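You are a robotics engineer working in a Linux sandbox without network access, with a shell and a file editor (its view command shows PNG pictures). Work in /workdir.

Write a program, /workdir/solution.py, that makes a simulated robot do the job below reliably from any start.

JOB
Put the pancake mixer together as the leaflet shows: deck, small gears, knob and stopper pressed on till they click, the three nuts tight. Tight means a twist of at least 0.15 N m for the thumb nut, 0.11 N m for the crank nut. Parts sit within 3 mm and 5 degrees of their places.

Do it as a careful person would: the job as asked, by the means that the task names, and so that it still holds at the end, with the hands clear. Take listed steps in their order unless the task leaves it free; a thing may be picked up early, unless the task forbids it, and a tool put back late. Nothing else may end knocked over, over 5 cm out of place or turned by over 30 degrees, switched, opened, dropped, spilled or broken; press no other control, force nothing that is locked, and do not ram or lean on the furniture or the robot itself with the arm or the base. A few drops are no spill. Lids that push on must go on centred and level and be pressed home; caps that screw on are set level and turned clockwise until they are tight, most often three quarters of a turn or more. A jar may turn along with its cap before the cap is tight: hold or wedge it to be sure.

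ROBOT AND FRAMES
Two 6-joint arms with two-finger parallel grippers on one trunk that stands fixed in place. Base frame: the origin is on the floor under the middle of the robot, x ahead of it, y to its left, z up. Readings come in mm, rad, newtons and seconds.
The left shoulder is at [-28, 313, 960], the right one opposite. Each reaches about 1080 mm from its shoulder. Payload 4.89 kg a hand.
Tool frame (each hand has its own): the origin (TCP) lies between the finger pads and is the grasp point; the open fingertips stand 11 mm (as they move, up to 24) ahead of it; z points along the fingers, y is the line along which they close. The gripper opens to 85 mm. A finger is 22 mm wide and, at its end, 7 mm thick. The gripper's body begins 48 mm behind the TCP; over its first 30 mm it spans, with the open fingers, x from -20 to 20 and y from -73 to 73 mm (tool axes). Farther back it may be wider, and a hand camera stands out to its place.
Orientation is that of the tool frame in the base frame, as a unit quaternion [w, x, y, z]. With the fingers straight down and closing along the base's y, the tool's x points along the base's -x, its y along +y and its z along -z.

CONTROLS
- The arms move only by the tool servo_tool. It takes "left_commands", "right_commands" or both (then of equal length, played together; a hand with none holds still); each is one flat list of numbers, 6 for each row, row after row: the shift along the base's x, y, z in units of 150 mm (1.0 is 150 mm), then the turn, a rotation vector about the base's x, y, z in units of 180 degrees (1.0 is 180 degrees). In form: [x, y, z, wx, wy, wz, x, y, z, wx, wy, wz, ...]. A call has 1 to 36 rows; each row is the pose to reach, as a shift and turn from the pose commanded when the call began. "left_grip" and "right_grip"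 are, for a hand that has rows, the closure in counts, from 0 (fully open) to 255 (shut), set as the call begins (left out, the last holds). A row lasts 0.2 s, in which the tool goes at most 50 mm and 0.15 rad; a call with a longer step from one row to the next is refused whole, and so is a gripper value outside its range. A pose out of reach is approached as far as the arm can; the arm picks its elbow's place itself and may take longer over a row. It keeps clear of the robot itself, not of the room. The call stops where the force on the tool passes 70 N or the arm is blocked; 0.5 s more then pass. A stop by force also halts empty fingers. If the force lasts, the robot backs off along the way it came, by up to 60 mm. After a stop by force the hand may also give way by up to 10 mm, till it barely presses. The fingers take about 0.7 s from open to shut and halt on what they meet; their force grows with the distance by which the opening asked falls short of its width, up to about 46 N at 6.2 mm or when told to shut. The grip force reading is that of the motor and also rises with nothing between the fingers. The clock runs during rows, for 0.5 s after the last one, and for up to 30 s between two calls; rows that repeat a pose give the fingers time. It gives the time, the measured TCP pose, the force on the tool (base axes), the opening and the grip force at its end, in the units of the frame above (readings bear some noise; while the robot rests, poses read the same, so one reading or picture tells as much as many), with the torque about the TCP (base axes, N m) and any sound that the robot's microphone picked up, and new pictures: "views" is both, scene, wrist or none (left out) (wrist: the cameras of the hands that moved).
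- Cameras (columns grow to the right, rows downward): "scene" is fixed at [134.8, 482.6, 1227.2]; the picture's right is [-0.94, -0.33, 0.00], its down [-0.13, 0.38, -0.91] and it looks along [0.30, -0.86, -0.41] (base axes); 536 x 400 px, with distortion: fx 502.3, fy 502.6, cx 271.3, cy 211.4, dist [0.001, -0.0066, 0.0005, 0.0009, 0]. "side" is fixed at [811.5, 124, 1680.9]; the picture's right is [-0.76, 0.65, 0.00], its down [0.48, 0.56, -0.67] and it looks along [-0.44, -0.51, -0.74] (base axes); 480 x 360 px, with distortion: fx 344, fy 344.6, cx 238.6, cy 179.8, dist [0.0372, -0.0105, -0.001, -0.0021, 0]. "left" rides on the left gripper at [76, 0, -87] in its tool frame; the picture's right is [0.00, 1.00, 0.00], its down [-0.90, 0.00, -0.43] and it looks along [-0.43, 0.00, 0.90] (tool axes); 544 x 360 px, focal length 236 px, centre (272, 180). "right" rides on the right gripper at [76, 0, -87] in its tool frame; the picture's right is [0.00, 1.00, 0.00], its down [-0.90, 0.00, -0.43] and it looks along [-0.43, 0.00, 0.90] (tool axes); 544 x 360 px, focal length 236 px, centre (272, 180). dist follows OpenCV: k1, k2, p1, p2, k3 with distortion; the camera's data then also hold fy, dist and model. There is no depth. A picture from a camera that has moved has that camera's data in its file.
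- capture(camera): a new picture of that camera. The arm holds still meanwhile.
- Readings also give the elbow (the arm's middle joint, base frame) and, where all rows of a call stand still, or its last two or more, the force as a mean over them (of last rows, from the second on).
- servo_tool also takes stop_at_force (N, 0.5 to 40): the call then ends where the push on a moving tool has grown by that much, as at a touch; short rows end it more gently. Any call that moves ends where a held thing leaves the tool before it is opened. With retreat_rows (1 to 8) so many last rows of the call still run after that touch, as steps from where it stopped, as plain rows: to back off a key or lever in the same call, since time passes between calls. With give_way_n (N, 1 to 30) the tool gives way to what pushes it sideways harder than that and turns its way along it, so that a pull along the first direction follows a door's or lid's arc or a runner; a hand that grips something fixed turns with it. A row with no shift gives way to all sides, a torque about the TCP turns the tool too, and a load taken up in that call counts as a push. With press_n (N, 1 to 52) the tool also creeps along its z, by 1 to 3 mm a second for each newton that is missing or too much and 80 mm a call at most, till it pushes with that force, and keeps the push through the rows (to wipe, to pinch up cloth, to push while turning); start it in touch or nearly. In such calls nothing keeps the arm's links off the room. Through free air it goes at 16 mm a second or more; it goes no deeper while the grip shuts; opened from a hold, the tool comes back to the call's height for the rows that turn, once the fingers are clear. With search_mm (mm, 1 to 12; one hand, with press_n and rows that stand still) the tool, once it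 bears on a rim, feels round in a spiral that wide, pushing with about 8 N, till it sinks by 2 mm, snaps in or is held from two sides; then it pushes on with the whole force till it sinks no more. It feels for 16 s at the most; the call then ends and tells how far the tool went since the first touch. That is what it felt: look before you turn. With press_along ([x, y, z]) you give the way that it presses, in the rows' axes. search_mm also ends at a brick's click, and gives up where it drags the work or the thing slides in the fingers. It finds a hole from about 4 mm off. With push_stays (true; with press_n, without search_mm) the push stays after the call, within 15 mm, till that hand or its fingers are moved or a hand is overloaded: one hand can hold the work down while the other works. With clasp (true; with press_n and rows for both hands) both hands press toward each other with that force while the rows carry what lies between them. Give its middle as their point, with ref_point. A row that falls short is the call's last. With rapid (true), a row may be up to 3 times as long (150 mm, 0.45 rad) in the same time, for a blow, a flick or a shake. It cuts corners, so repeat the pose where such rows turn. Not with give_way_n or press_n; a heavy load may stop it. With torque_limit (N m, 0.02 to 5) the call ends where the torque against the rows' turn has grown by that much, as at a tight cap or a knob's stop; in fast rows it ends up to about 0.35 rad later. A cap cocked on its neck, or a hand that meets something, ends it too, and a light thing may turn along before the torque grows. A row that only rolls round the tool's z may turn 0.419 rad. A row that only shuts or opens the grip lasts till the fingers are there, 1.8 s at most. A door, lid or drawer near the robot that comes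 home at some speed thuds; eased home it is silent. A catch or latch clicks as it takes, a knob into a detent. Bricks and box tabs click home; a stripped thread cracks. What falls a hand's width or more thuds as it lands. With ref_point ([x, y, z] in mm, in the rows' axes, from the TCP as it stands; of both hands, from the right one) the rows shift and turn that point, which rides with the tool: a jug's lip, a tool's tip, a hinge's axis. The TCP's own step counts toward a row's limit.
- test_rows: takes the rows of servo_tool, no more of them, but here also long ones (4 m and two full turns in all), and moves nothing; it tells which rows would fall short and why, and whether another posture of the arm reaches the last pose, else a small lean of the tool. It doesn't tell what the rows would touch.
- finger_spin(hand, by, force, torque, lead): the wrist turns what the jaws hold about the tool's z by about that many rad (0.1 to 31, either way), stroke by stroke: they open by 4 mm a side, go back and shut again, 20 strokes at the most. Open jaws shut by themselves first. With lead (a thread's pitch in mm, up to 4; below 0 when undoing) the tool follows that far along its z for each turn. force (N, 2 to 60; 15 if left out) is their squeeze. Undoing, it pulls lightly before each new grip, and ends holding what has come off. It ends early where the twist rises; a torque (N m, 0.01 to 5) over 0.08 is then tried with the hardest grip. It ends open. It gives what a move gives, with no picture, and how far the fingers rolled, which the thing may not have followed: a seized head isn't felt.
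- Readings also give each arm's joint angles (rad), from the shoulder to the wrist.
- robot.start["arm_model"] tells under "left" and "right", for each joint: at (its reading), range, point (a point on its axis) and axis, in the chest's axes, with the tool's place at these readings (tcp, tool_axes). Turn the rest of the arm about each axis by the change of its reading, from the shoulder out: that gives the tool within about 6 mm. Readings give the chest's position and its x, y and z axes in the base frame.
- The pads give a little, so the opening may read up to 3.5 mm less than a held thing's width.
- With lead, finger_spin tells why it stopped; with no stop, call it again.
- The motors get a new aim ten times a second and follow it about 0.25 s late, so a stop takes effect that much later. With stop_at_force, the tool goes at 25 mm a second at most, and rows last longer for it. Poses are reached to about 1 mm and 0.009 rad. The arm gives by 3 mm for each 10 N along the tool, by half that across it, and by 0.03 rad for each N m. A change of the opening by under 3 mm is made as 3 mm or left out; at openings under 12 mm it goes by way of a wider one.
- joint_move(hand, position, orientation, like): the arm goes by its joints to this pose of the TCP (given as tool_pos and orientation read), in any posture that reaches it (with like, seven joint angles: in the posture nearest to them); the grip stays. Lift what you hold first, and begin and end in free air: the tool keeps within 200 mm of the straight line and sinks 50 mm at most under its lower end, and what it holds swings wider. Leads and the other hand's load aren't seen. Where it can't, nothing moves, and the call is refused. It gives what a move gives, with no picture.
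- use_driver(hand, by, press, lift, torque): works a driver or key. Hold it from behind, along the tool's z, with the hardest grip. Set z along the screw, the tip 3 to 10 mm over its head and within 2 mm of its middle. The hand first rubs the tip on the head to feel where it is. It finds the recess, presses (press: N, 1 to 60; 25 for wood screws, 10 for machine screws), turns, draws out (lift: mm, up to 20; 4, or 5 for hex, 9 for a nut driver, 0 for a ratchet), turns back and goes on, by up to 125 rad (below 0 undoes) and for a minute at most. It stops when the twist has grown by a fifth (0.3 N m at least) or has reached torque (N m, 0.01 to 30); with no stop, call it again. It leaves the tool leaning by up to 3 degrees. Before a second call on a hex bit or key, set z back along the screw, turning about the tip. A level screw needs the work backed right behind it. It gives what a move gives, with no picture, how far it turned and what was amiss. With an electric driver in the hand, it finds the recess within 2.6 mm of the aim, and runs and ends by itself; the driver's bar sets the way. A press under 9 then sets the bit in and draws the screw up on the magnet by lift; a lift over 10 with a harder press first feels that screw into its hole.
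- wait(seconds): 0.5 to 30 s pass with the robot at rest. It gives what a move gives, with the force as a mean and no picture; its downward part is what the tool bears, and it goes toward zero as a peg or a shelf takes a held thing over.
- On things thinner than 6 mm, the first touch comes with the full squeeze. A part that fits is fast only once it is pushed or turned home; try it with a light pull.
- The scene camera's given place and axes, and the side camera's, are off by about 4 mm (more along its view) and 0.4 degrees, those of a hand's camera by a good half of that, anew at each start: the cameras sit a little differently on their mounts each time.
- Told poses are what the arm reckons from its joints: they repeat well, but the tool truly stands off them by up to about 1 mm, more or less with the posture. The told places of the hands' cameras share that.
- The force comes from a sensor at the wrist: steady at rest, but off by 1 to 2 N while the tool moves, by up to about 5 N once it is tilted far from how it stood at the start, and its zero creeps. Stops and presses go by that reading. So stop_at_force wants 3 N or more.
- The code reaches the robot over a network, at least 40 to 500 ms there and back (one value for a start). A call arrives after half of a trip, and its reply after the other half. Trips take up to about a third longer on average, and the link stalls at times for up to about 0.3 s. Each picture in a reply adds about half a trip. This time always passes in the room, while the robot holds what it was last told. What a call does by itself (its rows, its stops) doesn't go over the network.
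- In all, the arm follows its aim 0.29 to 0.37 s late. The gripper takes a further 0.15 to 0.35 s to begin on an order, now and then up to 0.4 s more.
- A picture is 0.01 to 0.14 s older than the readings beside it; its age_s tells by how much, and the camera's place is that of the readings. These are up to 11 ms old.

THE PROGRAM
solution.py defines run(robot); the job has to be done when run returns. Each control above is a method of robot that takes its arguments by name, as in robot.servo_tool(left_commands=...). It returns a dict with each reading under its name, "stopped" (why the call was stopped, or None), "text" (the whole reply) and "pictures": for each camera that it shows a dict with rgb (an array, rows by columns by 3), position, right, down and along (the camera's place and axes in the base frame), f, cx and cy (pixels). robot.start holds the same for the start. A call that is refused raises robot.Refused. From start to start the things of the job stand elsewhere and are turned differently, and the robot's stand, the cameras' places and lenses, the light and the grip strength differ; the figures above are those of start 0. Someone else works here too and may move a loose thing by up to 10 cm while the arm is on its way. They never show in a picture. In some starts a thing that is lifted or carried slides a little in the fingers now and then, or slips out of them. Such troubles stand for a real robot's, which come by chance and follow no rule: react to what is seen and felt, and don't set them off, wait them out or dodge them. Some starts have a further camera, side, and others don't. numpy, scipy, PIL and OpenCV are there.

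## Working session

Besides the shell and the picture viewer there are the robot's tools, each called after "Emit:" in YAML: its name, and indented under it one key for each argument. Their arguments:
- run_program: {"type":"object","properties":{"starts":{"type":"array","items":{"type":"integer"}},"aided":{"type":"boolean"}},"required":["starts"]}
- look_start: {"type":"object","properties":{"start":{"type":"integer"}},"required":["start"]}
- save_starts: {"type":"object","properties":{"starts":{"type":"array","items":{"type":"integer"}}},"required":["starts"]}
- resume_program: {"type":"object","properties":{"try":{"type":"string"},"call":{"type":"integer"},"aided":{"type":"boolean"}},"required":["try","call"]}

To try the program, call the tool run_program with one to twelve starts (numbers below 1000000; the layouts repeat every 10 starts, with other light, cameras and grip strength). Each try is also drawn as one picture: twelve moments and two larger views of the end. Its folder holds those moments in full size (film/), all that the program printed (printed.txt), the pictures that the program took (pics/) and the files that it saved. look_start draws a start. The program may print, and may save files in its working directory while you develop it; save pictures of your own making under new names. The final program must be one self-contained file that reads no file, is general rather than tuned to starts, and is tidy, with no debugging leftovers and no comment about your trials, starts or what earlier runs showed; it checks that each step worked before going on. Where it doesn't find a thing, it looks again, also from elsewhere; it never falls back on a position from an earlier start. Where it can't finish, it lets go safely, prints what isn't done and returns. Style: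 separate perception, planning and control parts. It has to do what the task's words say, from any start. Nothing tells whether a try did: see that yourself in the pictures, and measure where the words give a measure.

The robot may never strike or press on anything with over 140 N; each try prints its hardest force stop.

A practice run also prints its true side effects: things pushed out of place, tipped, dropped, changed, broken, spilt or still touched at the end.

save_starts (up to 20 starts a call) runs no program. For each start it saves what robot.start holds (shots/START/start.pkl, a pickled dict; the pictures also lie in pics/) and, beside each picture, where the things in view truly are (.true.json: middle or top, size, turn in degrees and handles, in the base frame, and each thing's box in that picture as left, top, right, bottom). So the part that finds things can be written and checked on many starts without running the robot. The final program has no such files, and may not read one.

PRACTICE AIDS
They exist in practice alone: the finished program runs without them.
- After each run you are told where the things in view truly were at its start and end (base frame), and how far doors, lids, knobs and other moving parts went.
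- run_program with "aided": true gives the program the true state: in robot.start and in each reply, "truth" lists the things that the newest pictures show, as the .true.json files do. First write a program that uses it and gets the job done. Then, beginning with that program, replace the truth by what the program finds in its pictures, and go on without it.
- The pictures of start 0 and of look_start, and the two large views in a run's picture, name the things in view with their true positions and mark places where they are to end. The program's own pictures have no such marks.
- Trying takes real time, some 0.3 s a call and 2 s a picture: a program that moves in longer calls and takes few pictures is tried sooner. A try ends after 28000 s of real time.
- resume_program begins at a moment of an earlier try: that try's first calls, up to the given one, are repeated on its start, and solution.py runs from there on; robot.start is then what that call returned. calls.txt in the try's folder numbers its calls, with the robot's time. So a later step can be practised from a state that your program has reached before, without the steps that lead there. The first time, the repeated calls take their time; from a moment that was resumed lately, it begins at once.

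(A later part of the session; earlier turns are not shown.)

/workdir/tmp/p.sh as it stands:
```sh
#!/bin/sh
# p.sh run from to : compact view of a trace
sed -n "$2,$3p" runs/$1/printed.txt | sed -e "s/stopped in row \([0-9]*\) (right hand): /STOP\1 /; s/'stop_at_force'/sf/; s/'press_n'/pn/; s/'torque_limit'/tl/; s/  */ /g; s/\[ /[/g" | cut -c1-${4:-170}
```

```bash
cd /workdir; for s in 38 33 47 34; do echo == $s; n=$(grep -n "ADVANCE crank arm" runs/018_start$s/printed.txt | head -1 | cut -d: -f1); tmp/p.sh 018_start$s $n 999 165 | grep -v "regrip\|  *at \[" | awk '/screw \{pn: 10\}/{c++; if(c>8) next} !/screw/{c=0} {print}' | head -60; done
```

```text
== 38
[1360 #665] ADVANCE crank arm (resume call 666)
[1407 #687] inspect True crank arm [510.7 -912.4 762.7] tilt 0.0 yaw 167.6 | true +0.3 -0.6 +0.3 tilt 0 yaw 167 merits [104.9]
[1407 #687] take crank arm band 0 pitch 0 off 0 depth 4.5 open 44 goal [479.2 -494. 887.2] tilt 0
[1424 #693] take {} [535.9 -917.3 773.6] roll -0.79 F [1.5 0.1 -0.7] tq 0.020 op 29.6 
[1443 #702] lower_into {sf: 5.0} [480. -493.3 912.6] roll -0.90 F [1. 0.2 -0.4] tq 0.020 op 29.6 STOP13 the fo 
[1444 #703] lowered [0.1 0.4 0.5]
[1462 #711] assembly True 3 moved [0.1, -0.2] 0.1 q 0.54 true +0.7 -0.8 -0.0 tilt 0 yaw 115
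[1462 #711] on seat True crank arm [456.1 -505.1 900.5] tilt 6.2 yaw -155.7 | true -0.1 +0.1 +0.5 tilt 5 yaw -156 q 0.59 in deck [0.1 -1. 51.6] 89.6
[1462 #711] CHECK crank arm True
The crank arm is in place.
[1462 #711] ADVANCE crank nut (resume call 712)
[1469 #712] inspect {} [586.7 -1083.4 834.9] roll 2.72 F [1.2 5.1 2.6] tq -0.150 op 85.1 STOP21 the fo 
[1471 #713] inspect {} [582.2 -1078.4 840.9] roll 2.15 F [1.9 0.6 -0.4] tq -0.030 op 83.2 STOP7 the for 
[1476 #714] inspect {} [575.3 -1094.3 852.2] roll 0.14 F [1.2 1.5 0. ] tq -0.040 op 85.1 STOP18 the fo 
[1476 #714] inspect False crank nut [583. -1129.6 753.3] tilt 70.7 yaw -0.6 | true -217.0 +238.6 +3.7 tilt 0 yaw -163 merits [-100]
[1486 #720] locate {} [599.9 -1122.2 923.8] roll 0.10 F [-0.5 4.8 -1.8] tq -0.240 op 81.1 STOP3 the for 
[1493 #721] inspect {} [592.4 -1108. 914.2] roll -0.14 F [-3.3 11.5 -0.4] tq -0.910 op 85.1 STOP5 the for 
[1494 #722] inspect {} [582.1 -1110.1 905.5] roll -0.09 F [2.8 6.6 -1.8] tq -0.380 op 84.7 STOP3 the for 
[1498 #723] inspect {} [557.9 -1103.9 872.5] roll 1.19 F [-1.4 6.6 -0.3] tq 0.000 op 84.7 STOP14 the fo 
[1498 #723] inspect False crank nut [509.2 -1143.1 753. ] tilt 57.8 yaw 4.0 | true -143.2 +252.1 +4.0 tilt 0 yaw -163 merits [-100]
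[1500 #724] inspect {} [557. -1092.2 868.5] roll 1.56 F [-0.4 9.4 0.5] tq 0.000 op 84.7 STOP6 the for 
[1501 #725] inspect {} [542.5 -1101.1 864.7] roll 1.22 F [-1.3 4.7 -1. ] tq 0.010 op 84.7 STOP5 the for 
[1505 #726] inspect {} [502.9 -1102.2 848.9] roll -0.22 F [-2.3 16.9 -0.5] tq -1.380 op 84.4 STOP13 the fo 
[1505 #726] inspect False crank nut [486.1 -1141. 756.5] tilt 55.2 yaw -1.5 | true -120.1 +250.0 +0.5 tilt 0 yaw -163 merits [-100]
[1536 #740] inspect True crank nut [365.8 -890.6 756.7] tilt 0.0 yaw -0.0 | true +0.2 -0.4 +0.3 tilt 0 yaw -163 merits [90.7]
[1536 #740] take crank nut band 0 pitch 0 off 0 depth 5.5 open 38 goal [479.3 -494.2 900.5] tilt 0
[1550 #745] take {} [366.1 -890.6 776.9] roll 0.08 F [1.4 0. -0.4] tq 0.010 op 24.3 
[1567 #753] lower_into {sf: 5.0} [478.8 -493.9 934.6] roll -1.19 F [0.8 1.9 -1.8] tq 0.020 op 24.3 STOP10 the fo 
[1567 #753] lowered [-0.6 -0. 5.9]
[1579 #759] screw {tl: 0.07, pn: 4} [479.1 -493.8 933.8] roll 2.80 F [0.5 0.5 4.4] tq 0.030 op 23.2 
[1598 #770] screw {tl: 0.07} [478.9 -493.7 932.3] roll 2.80 F [1.9 -0.2 -0.4] tq 0.030 op 23.2 
[1611 #776] screw {tl: 0.07} [478.9 -493.7 931.4] roll 2.81 F [1.5 0.7 2.2] tq 0.030 op 23.6 
[1626 #782] screw {tl: 0.07} [479.3 -493.6 930.6] roll 2.81 F [1. 0.3 1.9] tq 0.050 op 23.9 
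[1641 #788] screw {tl: 0.07} [479.1 -493.8 929.7] roll 2.80 F [1.7 0.1 -1.3] tq 0.040 op 23.9 
[1656 #794] screw {tl: 0.07} [479. -493.5 928.8] roll 2.80 F [1.2 0.6 -1.2] tq 0.050 op 24.3 
[1668 #800] screw {tl: 0.07} [479.3 -493.5 928.4] roll 0.98 F [2.4 -1.3 -1. ] tq -0.020 op 23.9 STOP12 the to 
[1678 #806] screw {pn: 10} [479. -493.8 928.4] roll -2.69 F [-1.4 1. 11.4] tq 0.220 op 23.9 
[1679 #807] screw {pn: 10} [479.1 -493.7 928.4] roll -2.64 F [-1.3 0.9 11.5] tq 0.230 op 23.9 
[1697 #816] assembly True 3 moved [0.1, -0.5] 2.8 q 0.61 true +0.5 -0.3 -0.0 tilt 0 yaw 118
[1697 #816] on seat True crank nut [479.4 -494.6 908.8] tilt 0.8 yaw 117.4 | true +0.6 -0.4 +0.2 tilt 0 yaw -46 q 0.47 in deck [0.1 -0.1 63.3] -0.0
[1697 #816] CHECK crank nut True
The crank nut is in place.
[1697 #816] ADVANCE knob (resume call 817)
[1714 #822] assembly True 3 moved [-0.2, 0.5] -0.1 q 0.47 true +0.8 -0.9 -0.0 tilt 0 yaw 118
[1714 #822] on seat True crank arm [455.5 -505.6 904.7] tilt 4.8 yaw -154.4 | true -0.5 +4.6 -2.7 tilt 2 yaw -165 q 0.26 in deck [1. 0.8 53.8] 88.2
[1730 #828] inspect True knob [543.5 -821.6 763.5] tilt 0.0 yaw -0.1 | true +0.5 -0.4 +0.5 tilt 0 yaw 25 merits [110.8]
[1730 #828] take knob band 0 pitch 0 off 0 depth 9.0 open 40.5 goal [428.6 -518.3 902.1] tilt 5
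[1744 #833] take {} [543. -821.7 782.2] roll -0.13 F [1.5 0.7 -0.5] tq 0.020 op 26.4 
[1761 #842] lower_into {sf: 5.0} [429.2 -521.5 946.9] roll -0.07 F [2.2 0.4 -0.1] tq 0.030 op 26.4 STOP5 the for 
[1763 #843] press {pn: 7} [429.4 -521.6 946.4] roll -0.07 F [1.5 -1. 7. ] tq 0.030 op 26.0 
[1768 #847] lower_into {sf: 5.0} [429.2 -523. 946.5] roll -0.08 F [2. 0.6 -0.6] tq 0.040 op 26.0 STOP5 the for 
[1770 #848] press {pn: 7} [429.5 -522.7 945.9] roll -0.08 F [1.5 -0.5 6. ] tq 0.020 op 26.0 
[1772 #850] press {pn: 15} [430.4 -523. 944.1] roll -0.08 F [3. -1.9 11.9] tq 0.020 op 26.0 
[1774 #851] press {pn: 30} [430. -521.3 926.4] roll -0.07 F [1.9 -0.7 10.8] tq 0.030 op 25.6 
[1775 #852] lowered [0.7 0.2 -8.9]
[1777 #853] advance {} [430.1 -520.7 926.9] roll -0.07 F [1.6 0.6 -1.1] tq 0.050 op 35.1 heard: thud
[1778 #854] advance {} [429.8 -523.7 970.3] roll -0.08 F [1.6 0.5 -1.1] tq 0.010 op 35.1 heard: thud, thud, thud
[1794 #860] assembly True 3 moved [-6.4, -9.0] -10.3 q 0.53 true +0.1 -0.8 -0.0 tilt 0 yaw 107
[1794 #860] on seat True crank arm [447.2 -510.7 905.4] tilt 8.6 yaw -164.6 | true -0.2 +9.7 -3.4 tilt 2 yaw 174 q 0.31 in deck [1.7 1.4 54.2] 88.4
[1794 #860] on seat False knob [418.7 -519. 916.9] tilt 4.8 yaw 0.2 | true -416.7 +400.0 -903.9 tilt 79 yaw -10 q 0.13 in deck [1.8 56.1 64.6] -106.7
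== 33
[1111 #491] ADVANCE crank arm (resume call 492)
[1130 #497] inspect True crank arm [489.5 -861.7 761.4] tilt 12.2 yaw 77.3 | true +0.5 -0.3 +0.6 tilt 12 yaw 77 merits [102.5]
[1130 #497] take crank arm band 0 pitch 0 off 0 depth 3.0 open 44 goal [442.8 -821. 751.7] tilt 0
[1148 #503] take {} [483.8 -888.3 768.2] roll 0.69 F [-0.8 -0.9 -0.2] tq 0.040 op 29.5 
[1161 #510] put_down {sf: 5.0} [442.5 -821.6 774.8] roll -0.01 F [-0.6 -0.8 0.4] tq 0.030 op 29.5 STOP10 the fo 
[1163 #512] ADVANCE crank arm (resume call 513)
[1180 #518] inspect True crank arm [429.9 -799.6 762.7] tilt 0.0 yaw 120.2 | true +0.1 -0.4 +0.3 tilt 0 yaw 120 merits [114.1]
[1180 #518] take crank arm band 0 pitch 0 off 0 depth 4.5 open 44 goal [576.8 -442.3 887.2] tilt 0
[1193 #523] take {} [442.7 -821.8 773.5] roll -0.01 F [-0.9 -1. -0.2] tq 0.040 op 29.5 
[1212 #532] lower_into {sf: 5.0} [577. -442.8 912.5] roll 2.48 F [-0.1 -0.7 0.5] tq 0.030 op 29.5 STOP13 the fo 
[1213 #533] lowered [0.3 -0.4 0.5]
[1231 #541] assembly True 3 moved [0.0, 0.1] -0.1 q 0.56 true +0.1 +0.2 -0.0 tilt 0 yaw -70
[1231 #541] on seat True crank arm [601.3 -433.4 900.6] tilt 5.8 yaw 18.9 | true +0.7 -0.6 +0.4 tilt 5 yaw 19 q 0.57 in deck [-0. -0.5 51.6] 88.9
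[1231 #541] CHECK crank arm True
The crank arm is in place.
[1231 #541] ADVANCE crank nut (resume call 542)
[1248 #547] inspect True crank nut [503. -696.6 756.7] tilt 0.0 yaw 0.0 | true -0.0 -0.4 +0.3 tilt 0 yaw 65 merits [117.7]
[1248 #547] take crank nut band 0 pitch 0 off 0 depth 5.5 open 38 goal [576.9 -442.2 900.5] tilt 0
[1261 #552] take {} [503.5 -696.4 777. ] roll -0.03 F [-0.5 -0.7 0.3] tq 0.020 op 23.3 
[1276 #560] lower_into {sf: 5.0} [577. -442.3 934.5] roll -0.92 F [-0.3 -0.2 0. ] tq 0.060 op 23.3 STOP12 the fo 
[1276 #560] lowered [0.5 -0. 5.8]
[1287 #566] screw {tl: 0.07, pn: 4} [576.9 -442. 933.7] roll 2.80 F [-1.6 0. 5.2] tq 0.050 op 23.3 
[1306 #577] screw {tl: 0.07} [576.7 -441.9 932.5] roll 2.80 F [-0.3 -0.9 -0.3] tq 0.040 op 23.5 
[1319 #583] screw {tl: 0.07} [576.8 -442.2 931.9] roll 2.80 F [2.2 -0.1 -0.4] tq 0.040 op 24.0 
[1332 #589] screw {tl: 0.07} [576.7 -442.1 931. ] roll 2.80 F [0.1 -1. -0.3] tq 0.030 op 24.0 
[1346 #595] screw {tl: 0.07} [576.6 -442. 929.8] roll 2.80 F [-0.3 -1.2 0.2] tq 0.050 op 24.0 
[1358 #601] screw {tl: 0.07} [577. -442.2 929.1] roll 2.80 F [0. -1.5 -0.1] tq 0.010 op 24.5 
[1370 #607] screw {tl: 0.07} [576.7 -442.1 928.6] roll 1.08 F [-0.3 -0.9 0.2] tq -0.090 op 24.0 STOP12 the to 
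[1379 #613] screw {pn: 10} [576.7 -442. 928.6] roll -2.69 F [-2.5 -0.8 11.9] tq 0.200 op 24.5 
[1380 #614] screw {pn: 10} [576.7 -442. 928.6] roll -2.63 F [-2. -1.3 9.3] tq 0.200 op 24.5 
[1397 #623] assembly True 3 moved [-0.4, 0.2] -0.2 q 0.60 true +0.5 -0.1 -0.0 tilt 0 yaw -70
[1397 #623] on seat True crank nut [576.6 -442. 909.3] tilt 1.9 yaw 79.8 | true +0.4 -0.0 -0.3 tilt 0 yaw 153 q 0.50 in deck [-0.1 0.2 63.8] 150.0
[1397 #623] CHECK crank nut True
The crank nut is in place.
[1397 #623] ADVANCE knob (resume call 624)
[1414 #629] assembly True 3 moved [0.1, -0.4] -0.1 q 0.54 true +0.4 +0.3 -0.0 tilt 0 yaw -70
[1414 #629] on seat True crank arm [602.6 -433.9 903.9] tilt 10.7 yaw 17.6 | true -0.6 -4.1 -1.9 tilt 2 yaw 10 q 0.28 in deck [2. 0.8 55.2] 87.9
[1430 #635] inspect True knob [633.6 -720.8 752.5] tilt 78.6 yaw -17.3 | true +1.4 -0.2 +0.5 tilt 79 yaw -104 merits [97.3]
[1430 #635] take knob band 0 pitch 75 off 0 depth 7.0 open 40.5 goal [590.6 -794.3 762. ] tilt 79
[1446 #640] take {} [638.2 -721.4 769.7] roll -0.56 F [0. -0.7 0.9] tq 0.050 op 26.9 
[1460 #647] put_down {sf: 5.0} [576.2 -806.7 778.6] roll 1.53 F [-0.8 -0.8 1.1] tq 0.010 op 26.9 STOP10 the fo 
[1463 #649] ADVANCE knob (resume call 650)
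[1479 #655] assembly True 3 moved [0.2, 0.3] 0.1 q 0.55 true +0.2 -0.0 -0.0 tilt 0 yaw -70
[1479 #655] on seat True crank arm [602.8 -434. 904.8] tilt 14.2 yaw 15.3 | true -0.8 -4.0 -2.8 tilt 2 yaw 10 q 0.29 in deck [2.4 0.7 55.9] 85.5
[1496 #661] inspect True knob [578.2 -801.3 762. ] tilt 80.3 yaw -37.7 | true -1.2 -0.7 -0.0 tilt 79 yaw 125 merits [98.2]
[1496 #661] take knob band 0 pitch 30 off -4 depth 7.0 open 40.5 goal [584.8 -808.2 751.7] tilt 0
[1507 #666] take {} [567.5 -810.4 776.6] roll 1.17 F [-0.2 -0.3 -0.8] tq 0.050 op 26.4 
[1521 #673] put_down {sf: 5.0} [577.1 -797.6 779.7] roll 0.14 F [0. -0.4 0.5] tq 0.040 op 26.4 STOP11 the fo 
[1524 #675] ADVANCE knob (resume call 676)
[1540 #681] assembly True 3 moved [-0.3, -0.2] -0.0 q 0.51 true +0.5 +0.2 -0.0 tilt 0 yaw -70
[1540 #681] on seat True crank arm [602.4 -435.1 900. ] tilt 19.7 yaw 14.1 | true -0.4 -2.9 +2.0 tilt 2 yaw 10 q 0.30 in deck [4.1 0.3 51.2] 84.3
[1556 #687] inspect True knob [584.4 -807.8 763.5] tilt 0.0 yaw -0.3 | true -0.4 -0.2 +0.5 tilt 0 yaw -165 merits [114.9]
[1556 #687] take knob band 0 pitch 0 off 0 depth 9.0 open 40.5 goal [631.2 -428.5 895.9] tilt 20
[1568 #692] take {} [584.4 -807.4 782.3] roll -0.06 F [-0.6 -0.9 0.4] tq 0.010 op 26.9 
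[1583 #700] lower_into {sf: 5.0} [630.6 -411.9 943.4] roll -0.08 F [0.1 -1.3 1.3] tq 0.010 op 26.9 STOP3 the for 
[1585 #701] press {pn: 7} [630.7 -412.6 943.2] roll -0.08 F [-0.7 -1. 6.8] tq -0.010 op 26.9 
[1590 #705] lower_into {sf: 5.0} [630.4 -412.7 943.2] roll -0.08 F [0.2 -1. 0.6] tq 0.010 op 26.9 STOP5 the for 
[1592 #706] press {pn: 7} [630.5 -413. 942.7] roll -0.08 F [0.8 0.2 7.8] tq 0.010 op 26.9 
[1596 #710] lower_into {sf: 5.0} [631.2 -412.9 943. ] roll -0.09 F [-0.1 -1.1 0.4] tq 0.020 op 26.9 STOP5 the for 
[1598 #711] press {pn: 7} [631.3 -413.4 942.6] roll -0.09 F [1.1 0.2 5.7] tq 0.030 op 26.9 
== 47
[1429 #625] ADVANCE crank arm (resume call 626)
[1447 #631] inspect True crank arm [477.2 -814.9 762.7] tilt 0.0 yaw -86.3 | true -0.2 -0.1 +0.3 tilt 0 yaw -86 merits [101.1]
[1447 #631] take crank arm band 0 pitch 0 off 0 depth 4.5 open 44 goal [427.4 -475.9 887.2] tilt 0
[1461 #636] take {} [475.4 -789.7 773.4] roll 0.53 F [0.9 0.6 1.5] tq 0.010 op 29.4 
[1481 #645] lower_into {sf: 5.0} [427.2 -476.2 912.3] roll -0.50 F [0.3 0.5 1.4] tq 0.010 op 29.4 STOP13 the fo 
[1482 #646] lowered [-0. -0.3 0.5]
[1501 #654] assembly True 3 moved [-0.1, 0.4] 0.3 q 0.46 true -0.5 -0.6 -0.0 tilt 0 yaw -90
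[1501 #654] on seat True crank arm [453.2 -476.3 901. ] tilt 5.2 yaw -1.2 | true -0.2 +0.3 +0.0 tilt 5 yaw -1 q 0.55 in deck [0.4 -0.8 51.8] 89.4
[1501 #654] CHECK crank arm True
The crank arm is in place.
[1501 #654] ADVANCE crank nut (resume call 655)
[1519 #660] inspect True crank nut [338.3 -912.1 754.4] tilt 37.1 yaw -2.5 | true -0.3 +0.1 -0.4 tilt 35 yaw -8 merits [60.3]
[1519 #660] take crank nut band 0 pitch 15 off -0 depth 7.0 open 38 goal [366. -878.5 751.7] tilt 0
[1534 #665] take {} [333.3 -917.6 771.9] roll 0.54 F [0.9 0.7 1.3] tq 0.010 op 25.7 
[1547 #672] put_down {sf: 5.0} [365.2 -873.4 775.5] roll 0.07 F [0.8 0.6 1.8] tq -0.020 op 25.7 STOP8 the for 
[1550 #674] ADVANCE crank nut (resume call 675)
[1566 #680] inspect True crank nut [366.2 -878.8 756.7] tilt 0.0 yaw 0.0 | true -0.2 -0.2 +0.3 tilt 0 yaw 36 merits [111.]
[1566 #680] take crank nut band 0 pitch 0 off 0 depth 5.5 open 38 goal [427.5 -475.4 900.5] tilt 0
[1581 #685] take {} [366.2 -878.8 776.7] roll 0.09 F [0.3 0.8 2.8] tq 0.020 op 23.2 
[1597 #693] lower_into {sf: 5.0} [426.6 -475.4 934.4] roll -0.50 F [-0.6 1.3 0.6] tq 0.020 op 23.2 STOP10 the fo 
[1597 #693] lowered [-0.8 0.1 6. ]
[1609 #699] screw {tl: 0.07, pn: 4} [428. -475.5 933.9] roll 2.80 F [1.5 3.4 3.4] tq 0.020 op 24.5 
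[1628 #710] screw {tl: 0.07} [427.3 -475.4 932.9] roll 2.80 F [1.2 0.7 1.9] tq 0.000 op 24.5 
[1642 #716] screw {tl: 0.07} [427.2 -475.4 932. ] roll 2.80 F [0.7 1.4 1.6] tq 0.010 op 24.5 
[1656 #722] screw {tl: 0.07} [427. -475.3 931.1] roll 2.80 F [0.2 0.8 1. ] tq 0.030 op 23.9 
[1672 #728] screw {tl: 0.07} [427.2 -475.3 930.3] roll 2.80 F [0. 1.9 1.7] tq 0.020 op 23.9 
[1686 #734] screw {tl: 0.07} [427.5 -475.4 929.9] roll 2.80 F [0.4 0.9 1. ] tq 0.030 op 23.2 
[1699 #740] screw {tl: 0.07} [427.4 -475.6 928.9] roll 1.13 F [-2.2 3.6 8.7] tq -0.030 op 23.2 STOP12 the to 
[1708 #746] screw {pn: 10} [427.6 -475.7 929. ] roll -2.69 F [-1.1 1.2 9.5] tq 0.220 op 23.9 
[1710 #747] screw {pn: 10} [427.7 -476. 928.9] roll -2.63 F [-0.8 0.4 8.4] tq 0.100 op 23.6 
[1711 #748] screw {pn: 10} [427.7 -476. 928.7] roll -2.52 F [-1.5 1.1 8.3] tq 0.470 op 23.2 
[1730 #757] assembly True 3 moved [-0.5, -0.1] 5.9 q 0.55 true -0.1 +0.7 -0.0 tilt 0 yaw -84
[1730 #757] on seat True crank nut [427. -475.1 910. ] tilt 2.2 yaw 80.2 | true +0.0 +0.1 -1.0 tilt 0 yaw 115 q 0.44 in deck [-0.9 0.1 64.5] 165.0
[1730 #757] CHECK crank nut True
The crank nut is in place.
[1730 #757] ADVANCE knob (resume call 758)
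[1746 #763] assembly True 3 moved [-0.1, 0.6] 0.3 q 0.52 true -0.0 +0.1 -0.0 tilt 0 yaw -84
[1746 #763] on seat True crank arm [454.3 -475.1 899.4] tilt 4.8 yaw 3.6 | true -2.3 -3.9 +2.6 tilt 2 yaw -7 q 0.23 in deck [2.4 1.1 49.6] 88.1
[1762 #769] inspect True knob [462.8 -715.2 763.6] tilt 0.0 yaw 0.0 | true -0.8 +0.2 +0.4 tilt 0 yaw 102 merits [110.9]
[1762 #769] take knob band 0 pitch 0 off 0 depth 9.0 open 40.5 goal [483.8 -473.3 895.5] tilt 5
[1777 #774] take {} [463.3 -714.3 782.4] roll -0.12 F [0.3 0.3 1.6] tq 0.000 op 26.4 
[1791 #782] lower_into {sf: 5.0} [487.2 -470.7 947.1] roll 0.07 F [0.5 0.6 2.9] tq 0.020 op 26.4 STOP4 the for 
[1793 #783] press {pn: 7} [487.3 -470.6 946.9] roll 0.07 F [0. 0.4 6.6] tq 0.010 op 26.4 
[1798 #787] lower_into {sf: 5.0} [487.3 -471.3 947.2] roll 0.07 F [0.2 0.6 2.2] tq 0.000 op 26.4 STOP3 the for 
[1800 #788] press {pn: 7} [487.5 -471.3 947. ] roll 0.07 F [-0.8 0.3 6.5] tq 0.000 op 26.4 
[1805 #792] lower_into {sf: 5.0} [487.7 -471.3 947.2] roll 0.07 F [1.4 0.2 1.9] tq -0.010 op 26.4 STOP3 the for 
[1807 #793] press {pn: 7} [487.9 -471.4 947. ] roll 0.07 F [0.2 0.5 6.4] tq -0.010 op 26.4 
[1811 #797] lower_into {sf: 5.0} [487.9 -470.2 947.2] roll 0.07 F [0.8 0.9 2. ] tq 0.010 op 26.4 STOP3 the for 
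[1813 #798] press {pn: 7} [488.1 -470.2 946.9] roll 0.07 F [-0.6 0.6 6.4] tq 0.000 op 26.4 
[1818 #802] lower_into {sf: 5.0} [487.5 -469.7 947.1] roll 0.07 F [0.3 0.7 2.6] tq 0.000 op 26.4 STOP3 the for 
[1820 #803] press {pn: 7} [487.7 -469.7 946.8] roll 0.07 F [-1.1 0.6 8.9] tq -0.010 op 26.4 
[1825 #807] lower_into {sf: 5.0} [486.5 -470.4 947.2] roll 0.07 F [0.3 1.1 2.7] tq 0.000 op 26.4 STOP3 the for 
[1827 #808] press {pn: 7} [486.6 -470.3 947. ] roll 0.07 F [-0.5 0.7 6.7] tq -0.010 op 26.4 
[1832 #812] lower_into {sf: 5.0} [486.6 -470.8 947.1] roll 0.07 F [1.4 0.6 2. ] tq 0.000 op 26.4 STOP3 the for 
[1834 #813] press {pn: 7} [486.7 -470.8 946.9] roll 0.07 F [0. 0.9 6.2] tq -0.010 op 26.4 
[1839 #817] lower_into {sf: 5.0} [485.6 -471.2 947.4] roll 0.07 F [1.4 0.2 2.1] tq 0.000 op 26.4 STOP3 the for 
[1841 #818] press {pn: 7} [485.8 -471.3 947.2] roll 0.07 F [0.4 0.5 6.3] tq -0.010 op 26.4 
[1846 #822] lower_into {sf: 5.0} [487.8 -472.6 947.1] roll 0.07 F [0.9 0.9 2.4] tq 0.010 op 26.4 STOP3 the for 
[1847 #823] press {pn: 7} [488. -472.6 946.8] roll 0.07 F [-0.5 1.2 8.6] tq 0.000 op 26.4 
[1852 #827] lower_into {sf: 5.0} [488.2 -471.4 947. ] roll 0.07 F [0.8 0.2 2.6] tq 0.000 op 26.4 STOP3 the for 
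== 34
[1267 #619] ADVANCE crank arm (resume call 620)
[1283 #625] inspect True crank arm [639.2 -767.1 762.7] tilt 0.0 yaw 166.9 | true -0.2 +0.1 +0.3 tilt 0 yaw 167 merits [112.9]
[1283 #625] take crank arm band 0 pitch 0 off 0 depth 4.5 open 44 goal [523.1 -445.6 887.2] tilt 0
[1298 #631] take {} [664. -772.9 773.3] roll 2.66 F [0.7 0.3 1.9] tq 0.010 op 29.6 
[1300 #633] carry {} [663.9 -772.8 815.3] roll 2.66 F [0.1 -0.1 1.2] tq -0.010 op 0.0 STOP2 the hel 
Trying again: the crank arm has slipped out of the fingers.
[1308 #634] ADVANCE crank arm (resume call 635)
[1347 #656] inspect True crank arm [641. -767.9 762.7] tilt 0.0 yaw 176.2 | true +0.0 -0.1 +0.3 tilt 0 yaw 176 merits [113.1]
[1347 #656] take crank arm band 0 pitch 0 off 0 depth 4.5 open 44 goal [523.1 -445.6 887.2] tilt 0
[1357 #661] take {} [665.8 -769.4 773.8] roll 2.49 F [0.6 0. 0.1] tq 0.010 op 29.6 
[1377 #670] lower_into {sf: 5.0} [523.6 -445.8 912.9] roll 0.22 F [0.5 0.7 1.8] tq 0.020 op 29.6 STOP13 the fo 
[1378 #671] lowered [0.2 -0.1 0.5]
[1397 #679] assembly True 3 moved [-0.1, -0.0] -0.0 q 0.65 true +0.1 -0.4 -0.0 tilt 0 yaw -122
[1397 #679] on seat True crank arm [545.3 -459.3 900.7] tilt 5.4 yaw -31.2 | true -0.3 +0.3 +0.3 tilt 5 yaw -31 q 0.69 in deck [-0.1 -0.2 51.6] 90.5
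[1397 #679] CHECK crank arm True
The crank arm is in place.
[1397 #679] ADVANCE crank nut (resume call 680)
[1413 #685] inspect True crank nut [486.7 -862.5 753.4] tilt 30.9 yaw 3.9 | true +0.3 -0.5 -0.4 tilt 30 yaw 77 merits [87.1]
[1413 #685] take crank nut band 0 pitch 0 off 0 depth 7.0 open 38 goal [490.9 -826.8 751.7] tilt 0
[1427 #690] take {} [486.6 -872.8 770.2] roll 0.41 F [-0.5 -2.1 5.4] tq 0.010 op 24.1 
[1438 #697] put_down {sf: 5.0} [491.4 -826.6 776.7] roll -0.09 F [1.2 0.4 1.8] tq 0.030 op 24.1 STOP10 the fo 
[1441 #699] ADVANCE crank nut (resume call 700)
[1456 #705] inspect True crank nut [491.2 -826.4 756.7] tilt 0.0 yaw -0.1 | true -0.2 +0.4 +0.3 tilt 0 yaw 119 merits [122.]
[1456 #705] take crank nut band 0 pitch 0 off 0 depth 5.5 open 38 goal [522.9 -445.6 900.5] tilt 0
[1469 #710] take {} [491.6 -826.4 776.8] roll 0.07 F [1. 0.4 2.6] tq 0.020 op 23.1 
[1483 #718] lower_into {sf: 5.0} [522.5 -445.4 934.8] roll 0.47 F [0.8 1.6 1.3] tq 0.010 op 23.1 STOP10 the fo 
[1483 #718] lowered [-0.5 0.6 6.1]
[1497 #724] screw {tl: 0.07, pn: 4} [524.4 -446.4 934.7] roll 2.81 F [3.5 -0.9 3.5] tq 0.040 op 24.1 
[1517 #735] screw {tl: 0.07} [522.8 -447.1 933.2] roll 2.80 F [-0.3 -1.7 1.4] tq 0.030 op 23.1 
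[1531 #741] screw {tl: 0.07} [521.5 -446.1 933.3] roll 2.80 F [-3.4 1.4 3.7] tq 0.020 op 23.1 
[1545 #747] screw {tl: 0.07} [525. -446.6 934.2] roll 2.79 F [6.5 0. 5.6] tq 0.030 op 23.1 
[1559 #753] screw {tl: 0.07} [526. -445.3 936. ] roll 2.80 F [6.4 4.1 13.5] tq 0.040 op 23.5 
[1572 #759] screw {tl: 0.07} [523.3 -445.7 930.4] roll 2.80 F [2.1 2.7 3.4] tq 0.030 op 21.8 
[1585 #765] screw {tl: 0.07} [522. -445.7 935.7] roll 2.80 F [-5.5 2.7 14. ] tq 0.030 op 24.8 
[1594 #771] screw {tl: 0.07} [522.1 -450.2 932.5] roll -2.59 F [-0.6 -2.3 1.6] tq 0.090 op 22.1 STOP3 the tor 
[1601 #777] screw {pn: 10} [522.2 -450. 932.5] roll -2.69 F [-4.8 -2.8 11.6] tq 0.120 op 20.7 
[1602 #778] screw {pn: 10} [521.2 -450.7 932.9] roll -2.57 F [-5.8 -2.9 11.7] tq 0.170 op 20.7 
[1603 #779] screw {pn: 10} [520.4 -451. 932.8] roll -2.51 F [-4.7 -2.4 8.7] tq 0.150 op 20.7 
[1604 #780] screw {pn: 10} [519.9 -451.4 933. ] roll -2.45 F [-6.1 -2.1 9.5] tq 0.170 op 20.7 
[1605 #781] screw {pn: 10} [519.4 -451.1 933.2] roll -2.38 F [-4.8 -2.1 9.1] tq 0.160 op 20.4 
[1606 #782] screw {pn: 10} [519.4 -451.4 933.2] roll -2.33 F [-5.7 0. 9.4] tq 0.140 op 20.4 
[1607 #783] screw {pn: 10} [518.4 -450.5 933.1] roll -2.27 F [-5.6 1.6 9.3] tq 0.100 op 20.4 
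[1608 #784] screw {pn: 10} [517.8 -449.9 933.3] roll -2.15 F [-6.1 2.9 11.9] tq 0.130 op 20.4 
[1690 #844] assembly False 3 moved [0.0, 0.0] 0.0 q 0.11 true +7.1 +19.7 -0.0 tilt 0 yaw 53
[1711 #852] assembly True 4 moved [1.5, -0.2] 174.4 q 0.52 true +0.3 +0.2 -0.0 tilt 0 yaw 53
[1731 #858] assembly True 3 moved [-0.1, 0.1] 0.2 q 0.68 true +0.4 +0.1 -0.0 tilt 0 yaw 53
[1731 #858] on seat True crank nut [529.7 -425.9 912.3] tilt 1.4 yaw -172.0 | true +0.3 -0.1 -0.3 tilt 0 yaw 147 q 0.60 in deck [0.4 0.2 66.8] 135.1
[1731 #858] CHECK crank nut False
[1731 #858] ADVANCE crank nut (resume call 859)
[1731 #858] take crank nut band 0 pitch 0 off 0 depth 5.5 open 38 goal [529.7 -425.7 904.3] tilt 1
[1746 #864] take {} [530. -426.9 932.5] roll 0.70 F [0.4 0.1 1.7] tq 0.010 op 24.1 
[1749 #867] lower_into {sf: 5.0} [529.9 -426.6 932.5] roll 0.71 F [-0.2 0. 2.3] tq 0.010 op 24.1 STOP3 the for 
[1749 #867] lowered [-0.1 0.7 3.7]
[1761 #873] screw {tl: 0.07, pn: 4} [531.1 -428.4 932.5] roll 2.80 F [0.7 -3.9 6.2] tq 0.050 op 23.5 
[1781 #884] screw {tl: 0.07} [530.7 -427.5 930.4] roll 2.80 F [0.9 1.2 1. ] tq 0.020 op 23.5 
[1794 #890] screw {tl: 0.07} [529.8 -428.3 930.6] roll 2.80 F [-2.7 -2.1 4. ] tq 0.010 op 24.1 
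[1808 #896] screw {tl: 0.07} [530.9 -428.1 929.1] roll 2.81 F [1.3 -2.7 1.3] tq 0.030 op 24.1 
[1817 #902] screw {tl: 0.07} [529.7 -428.4 928.5] roll -2.54 F [0.1 -0.1 1.7] tq -0.080 op 24.1 STOP3 the tor 
[1824 #908] screw {pn: 10} [529.7 -428.4 928.5] roll -2.69 F [-1. -0.1 9.1] tq 0.250 op 23.5 
[1825 #909] screw {pn: 10} [529.8 -428.6 928.5] roll -2.62 F [-1.6 -0.4 8.9] tq 0.160 op 23.5 
```

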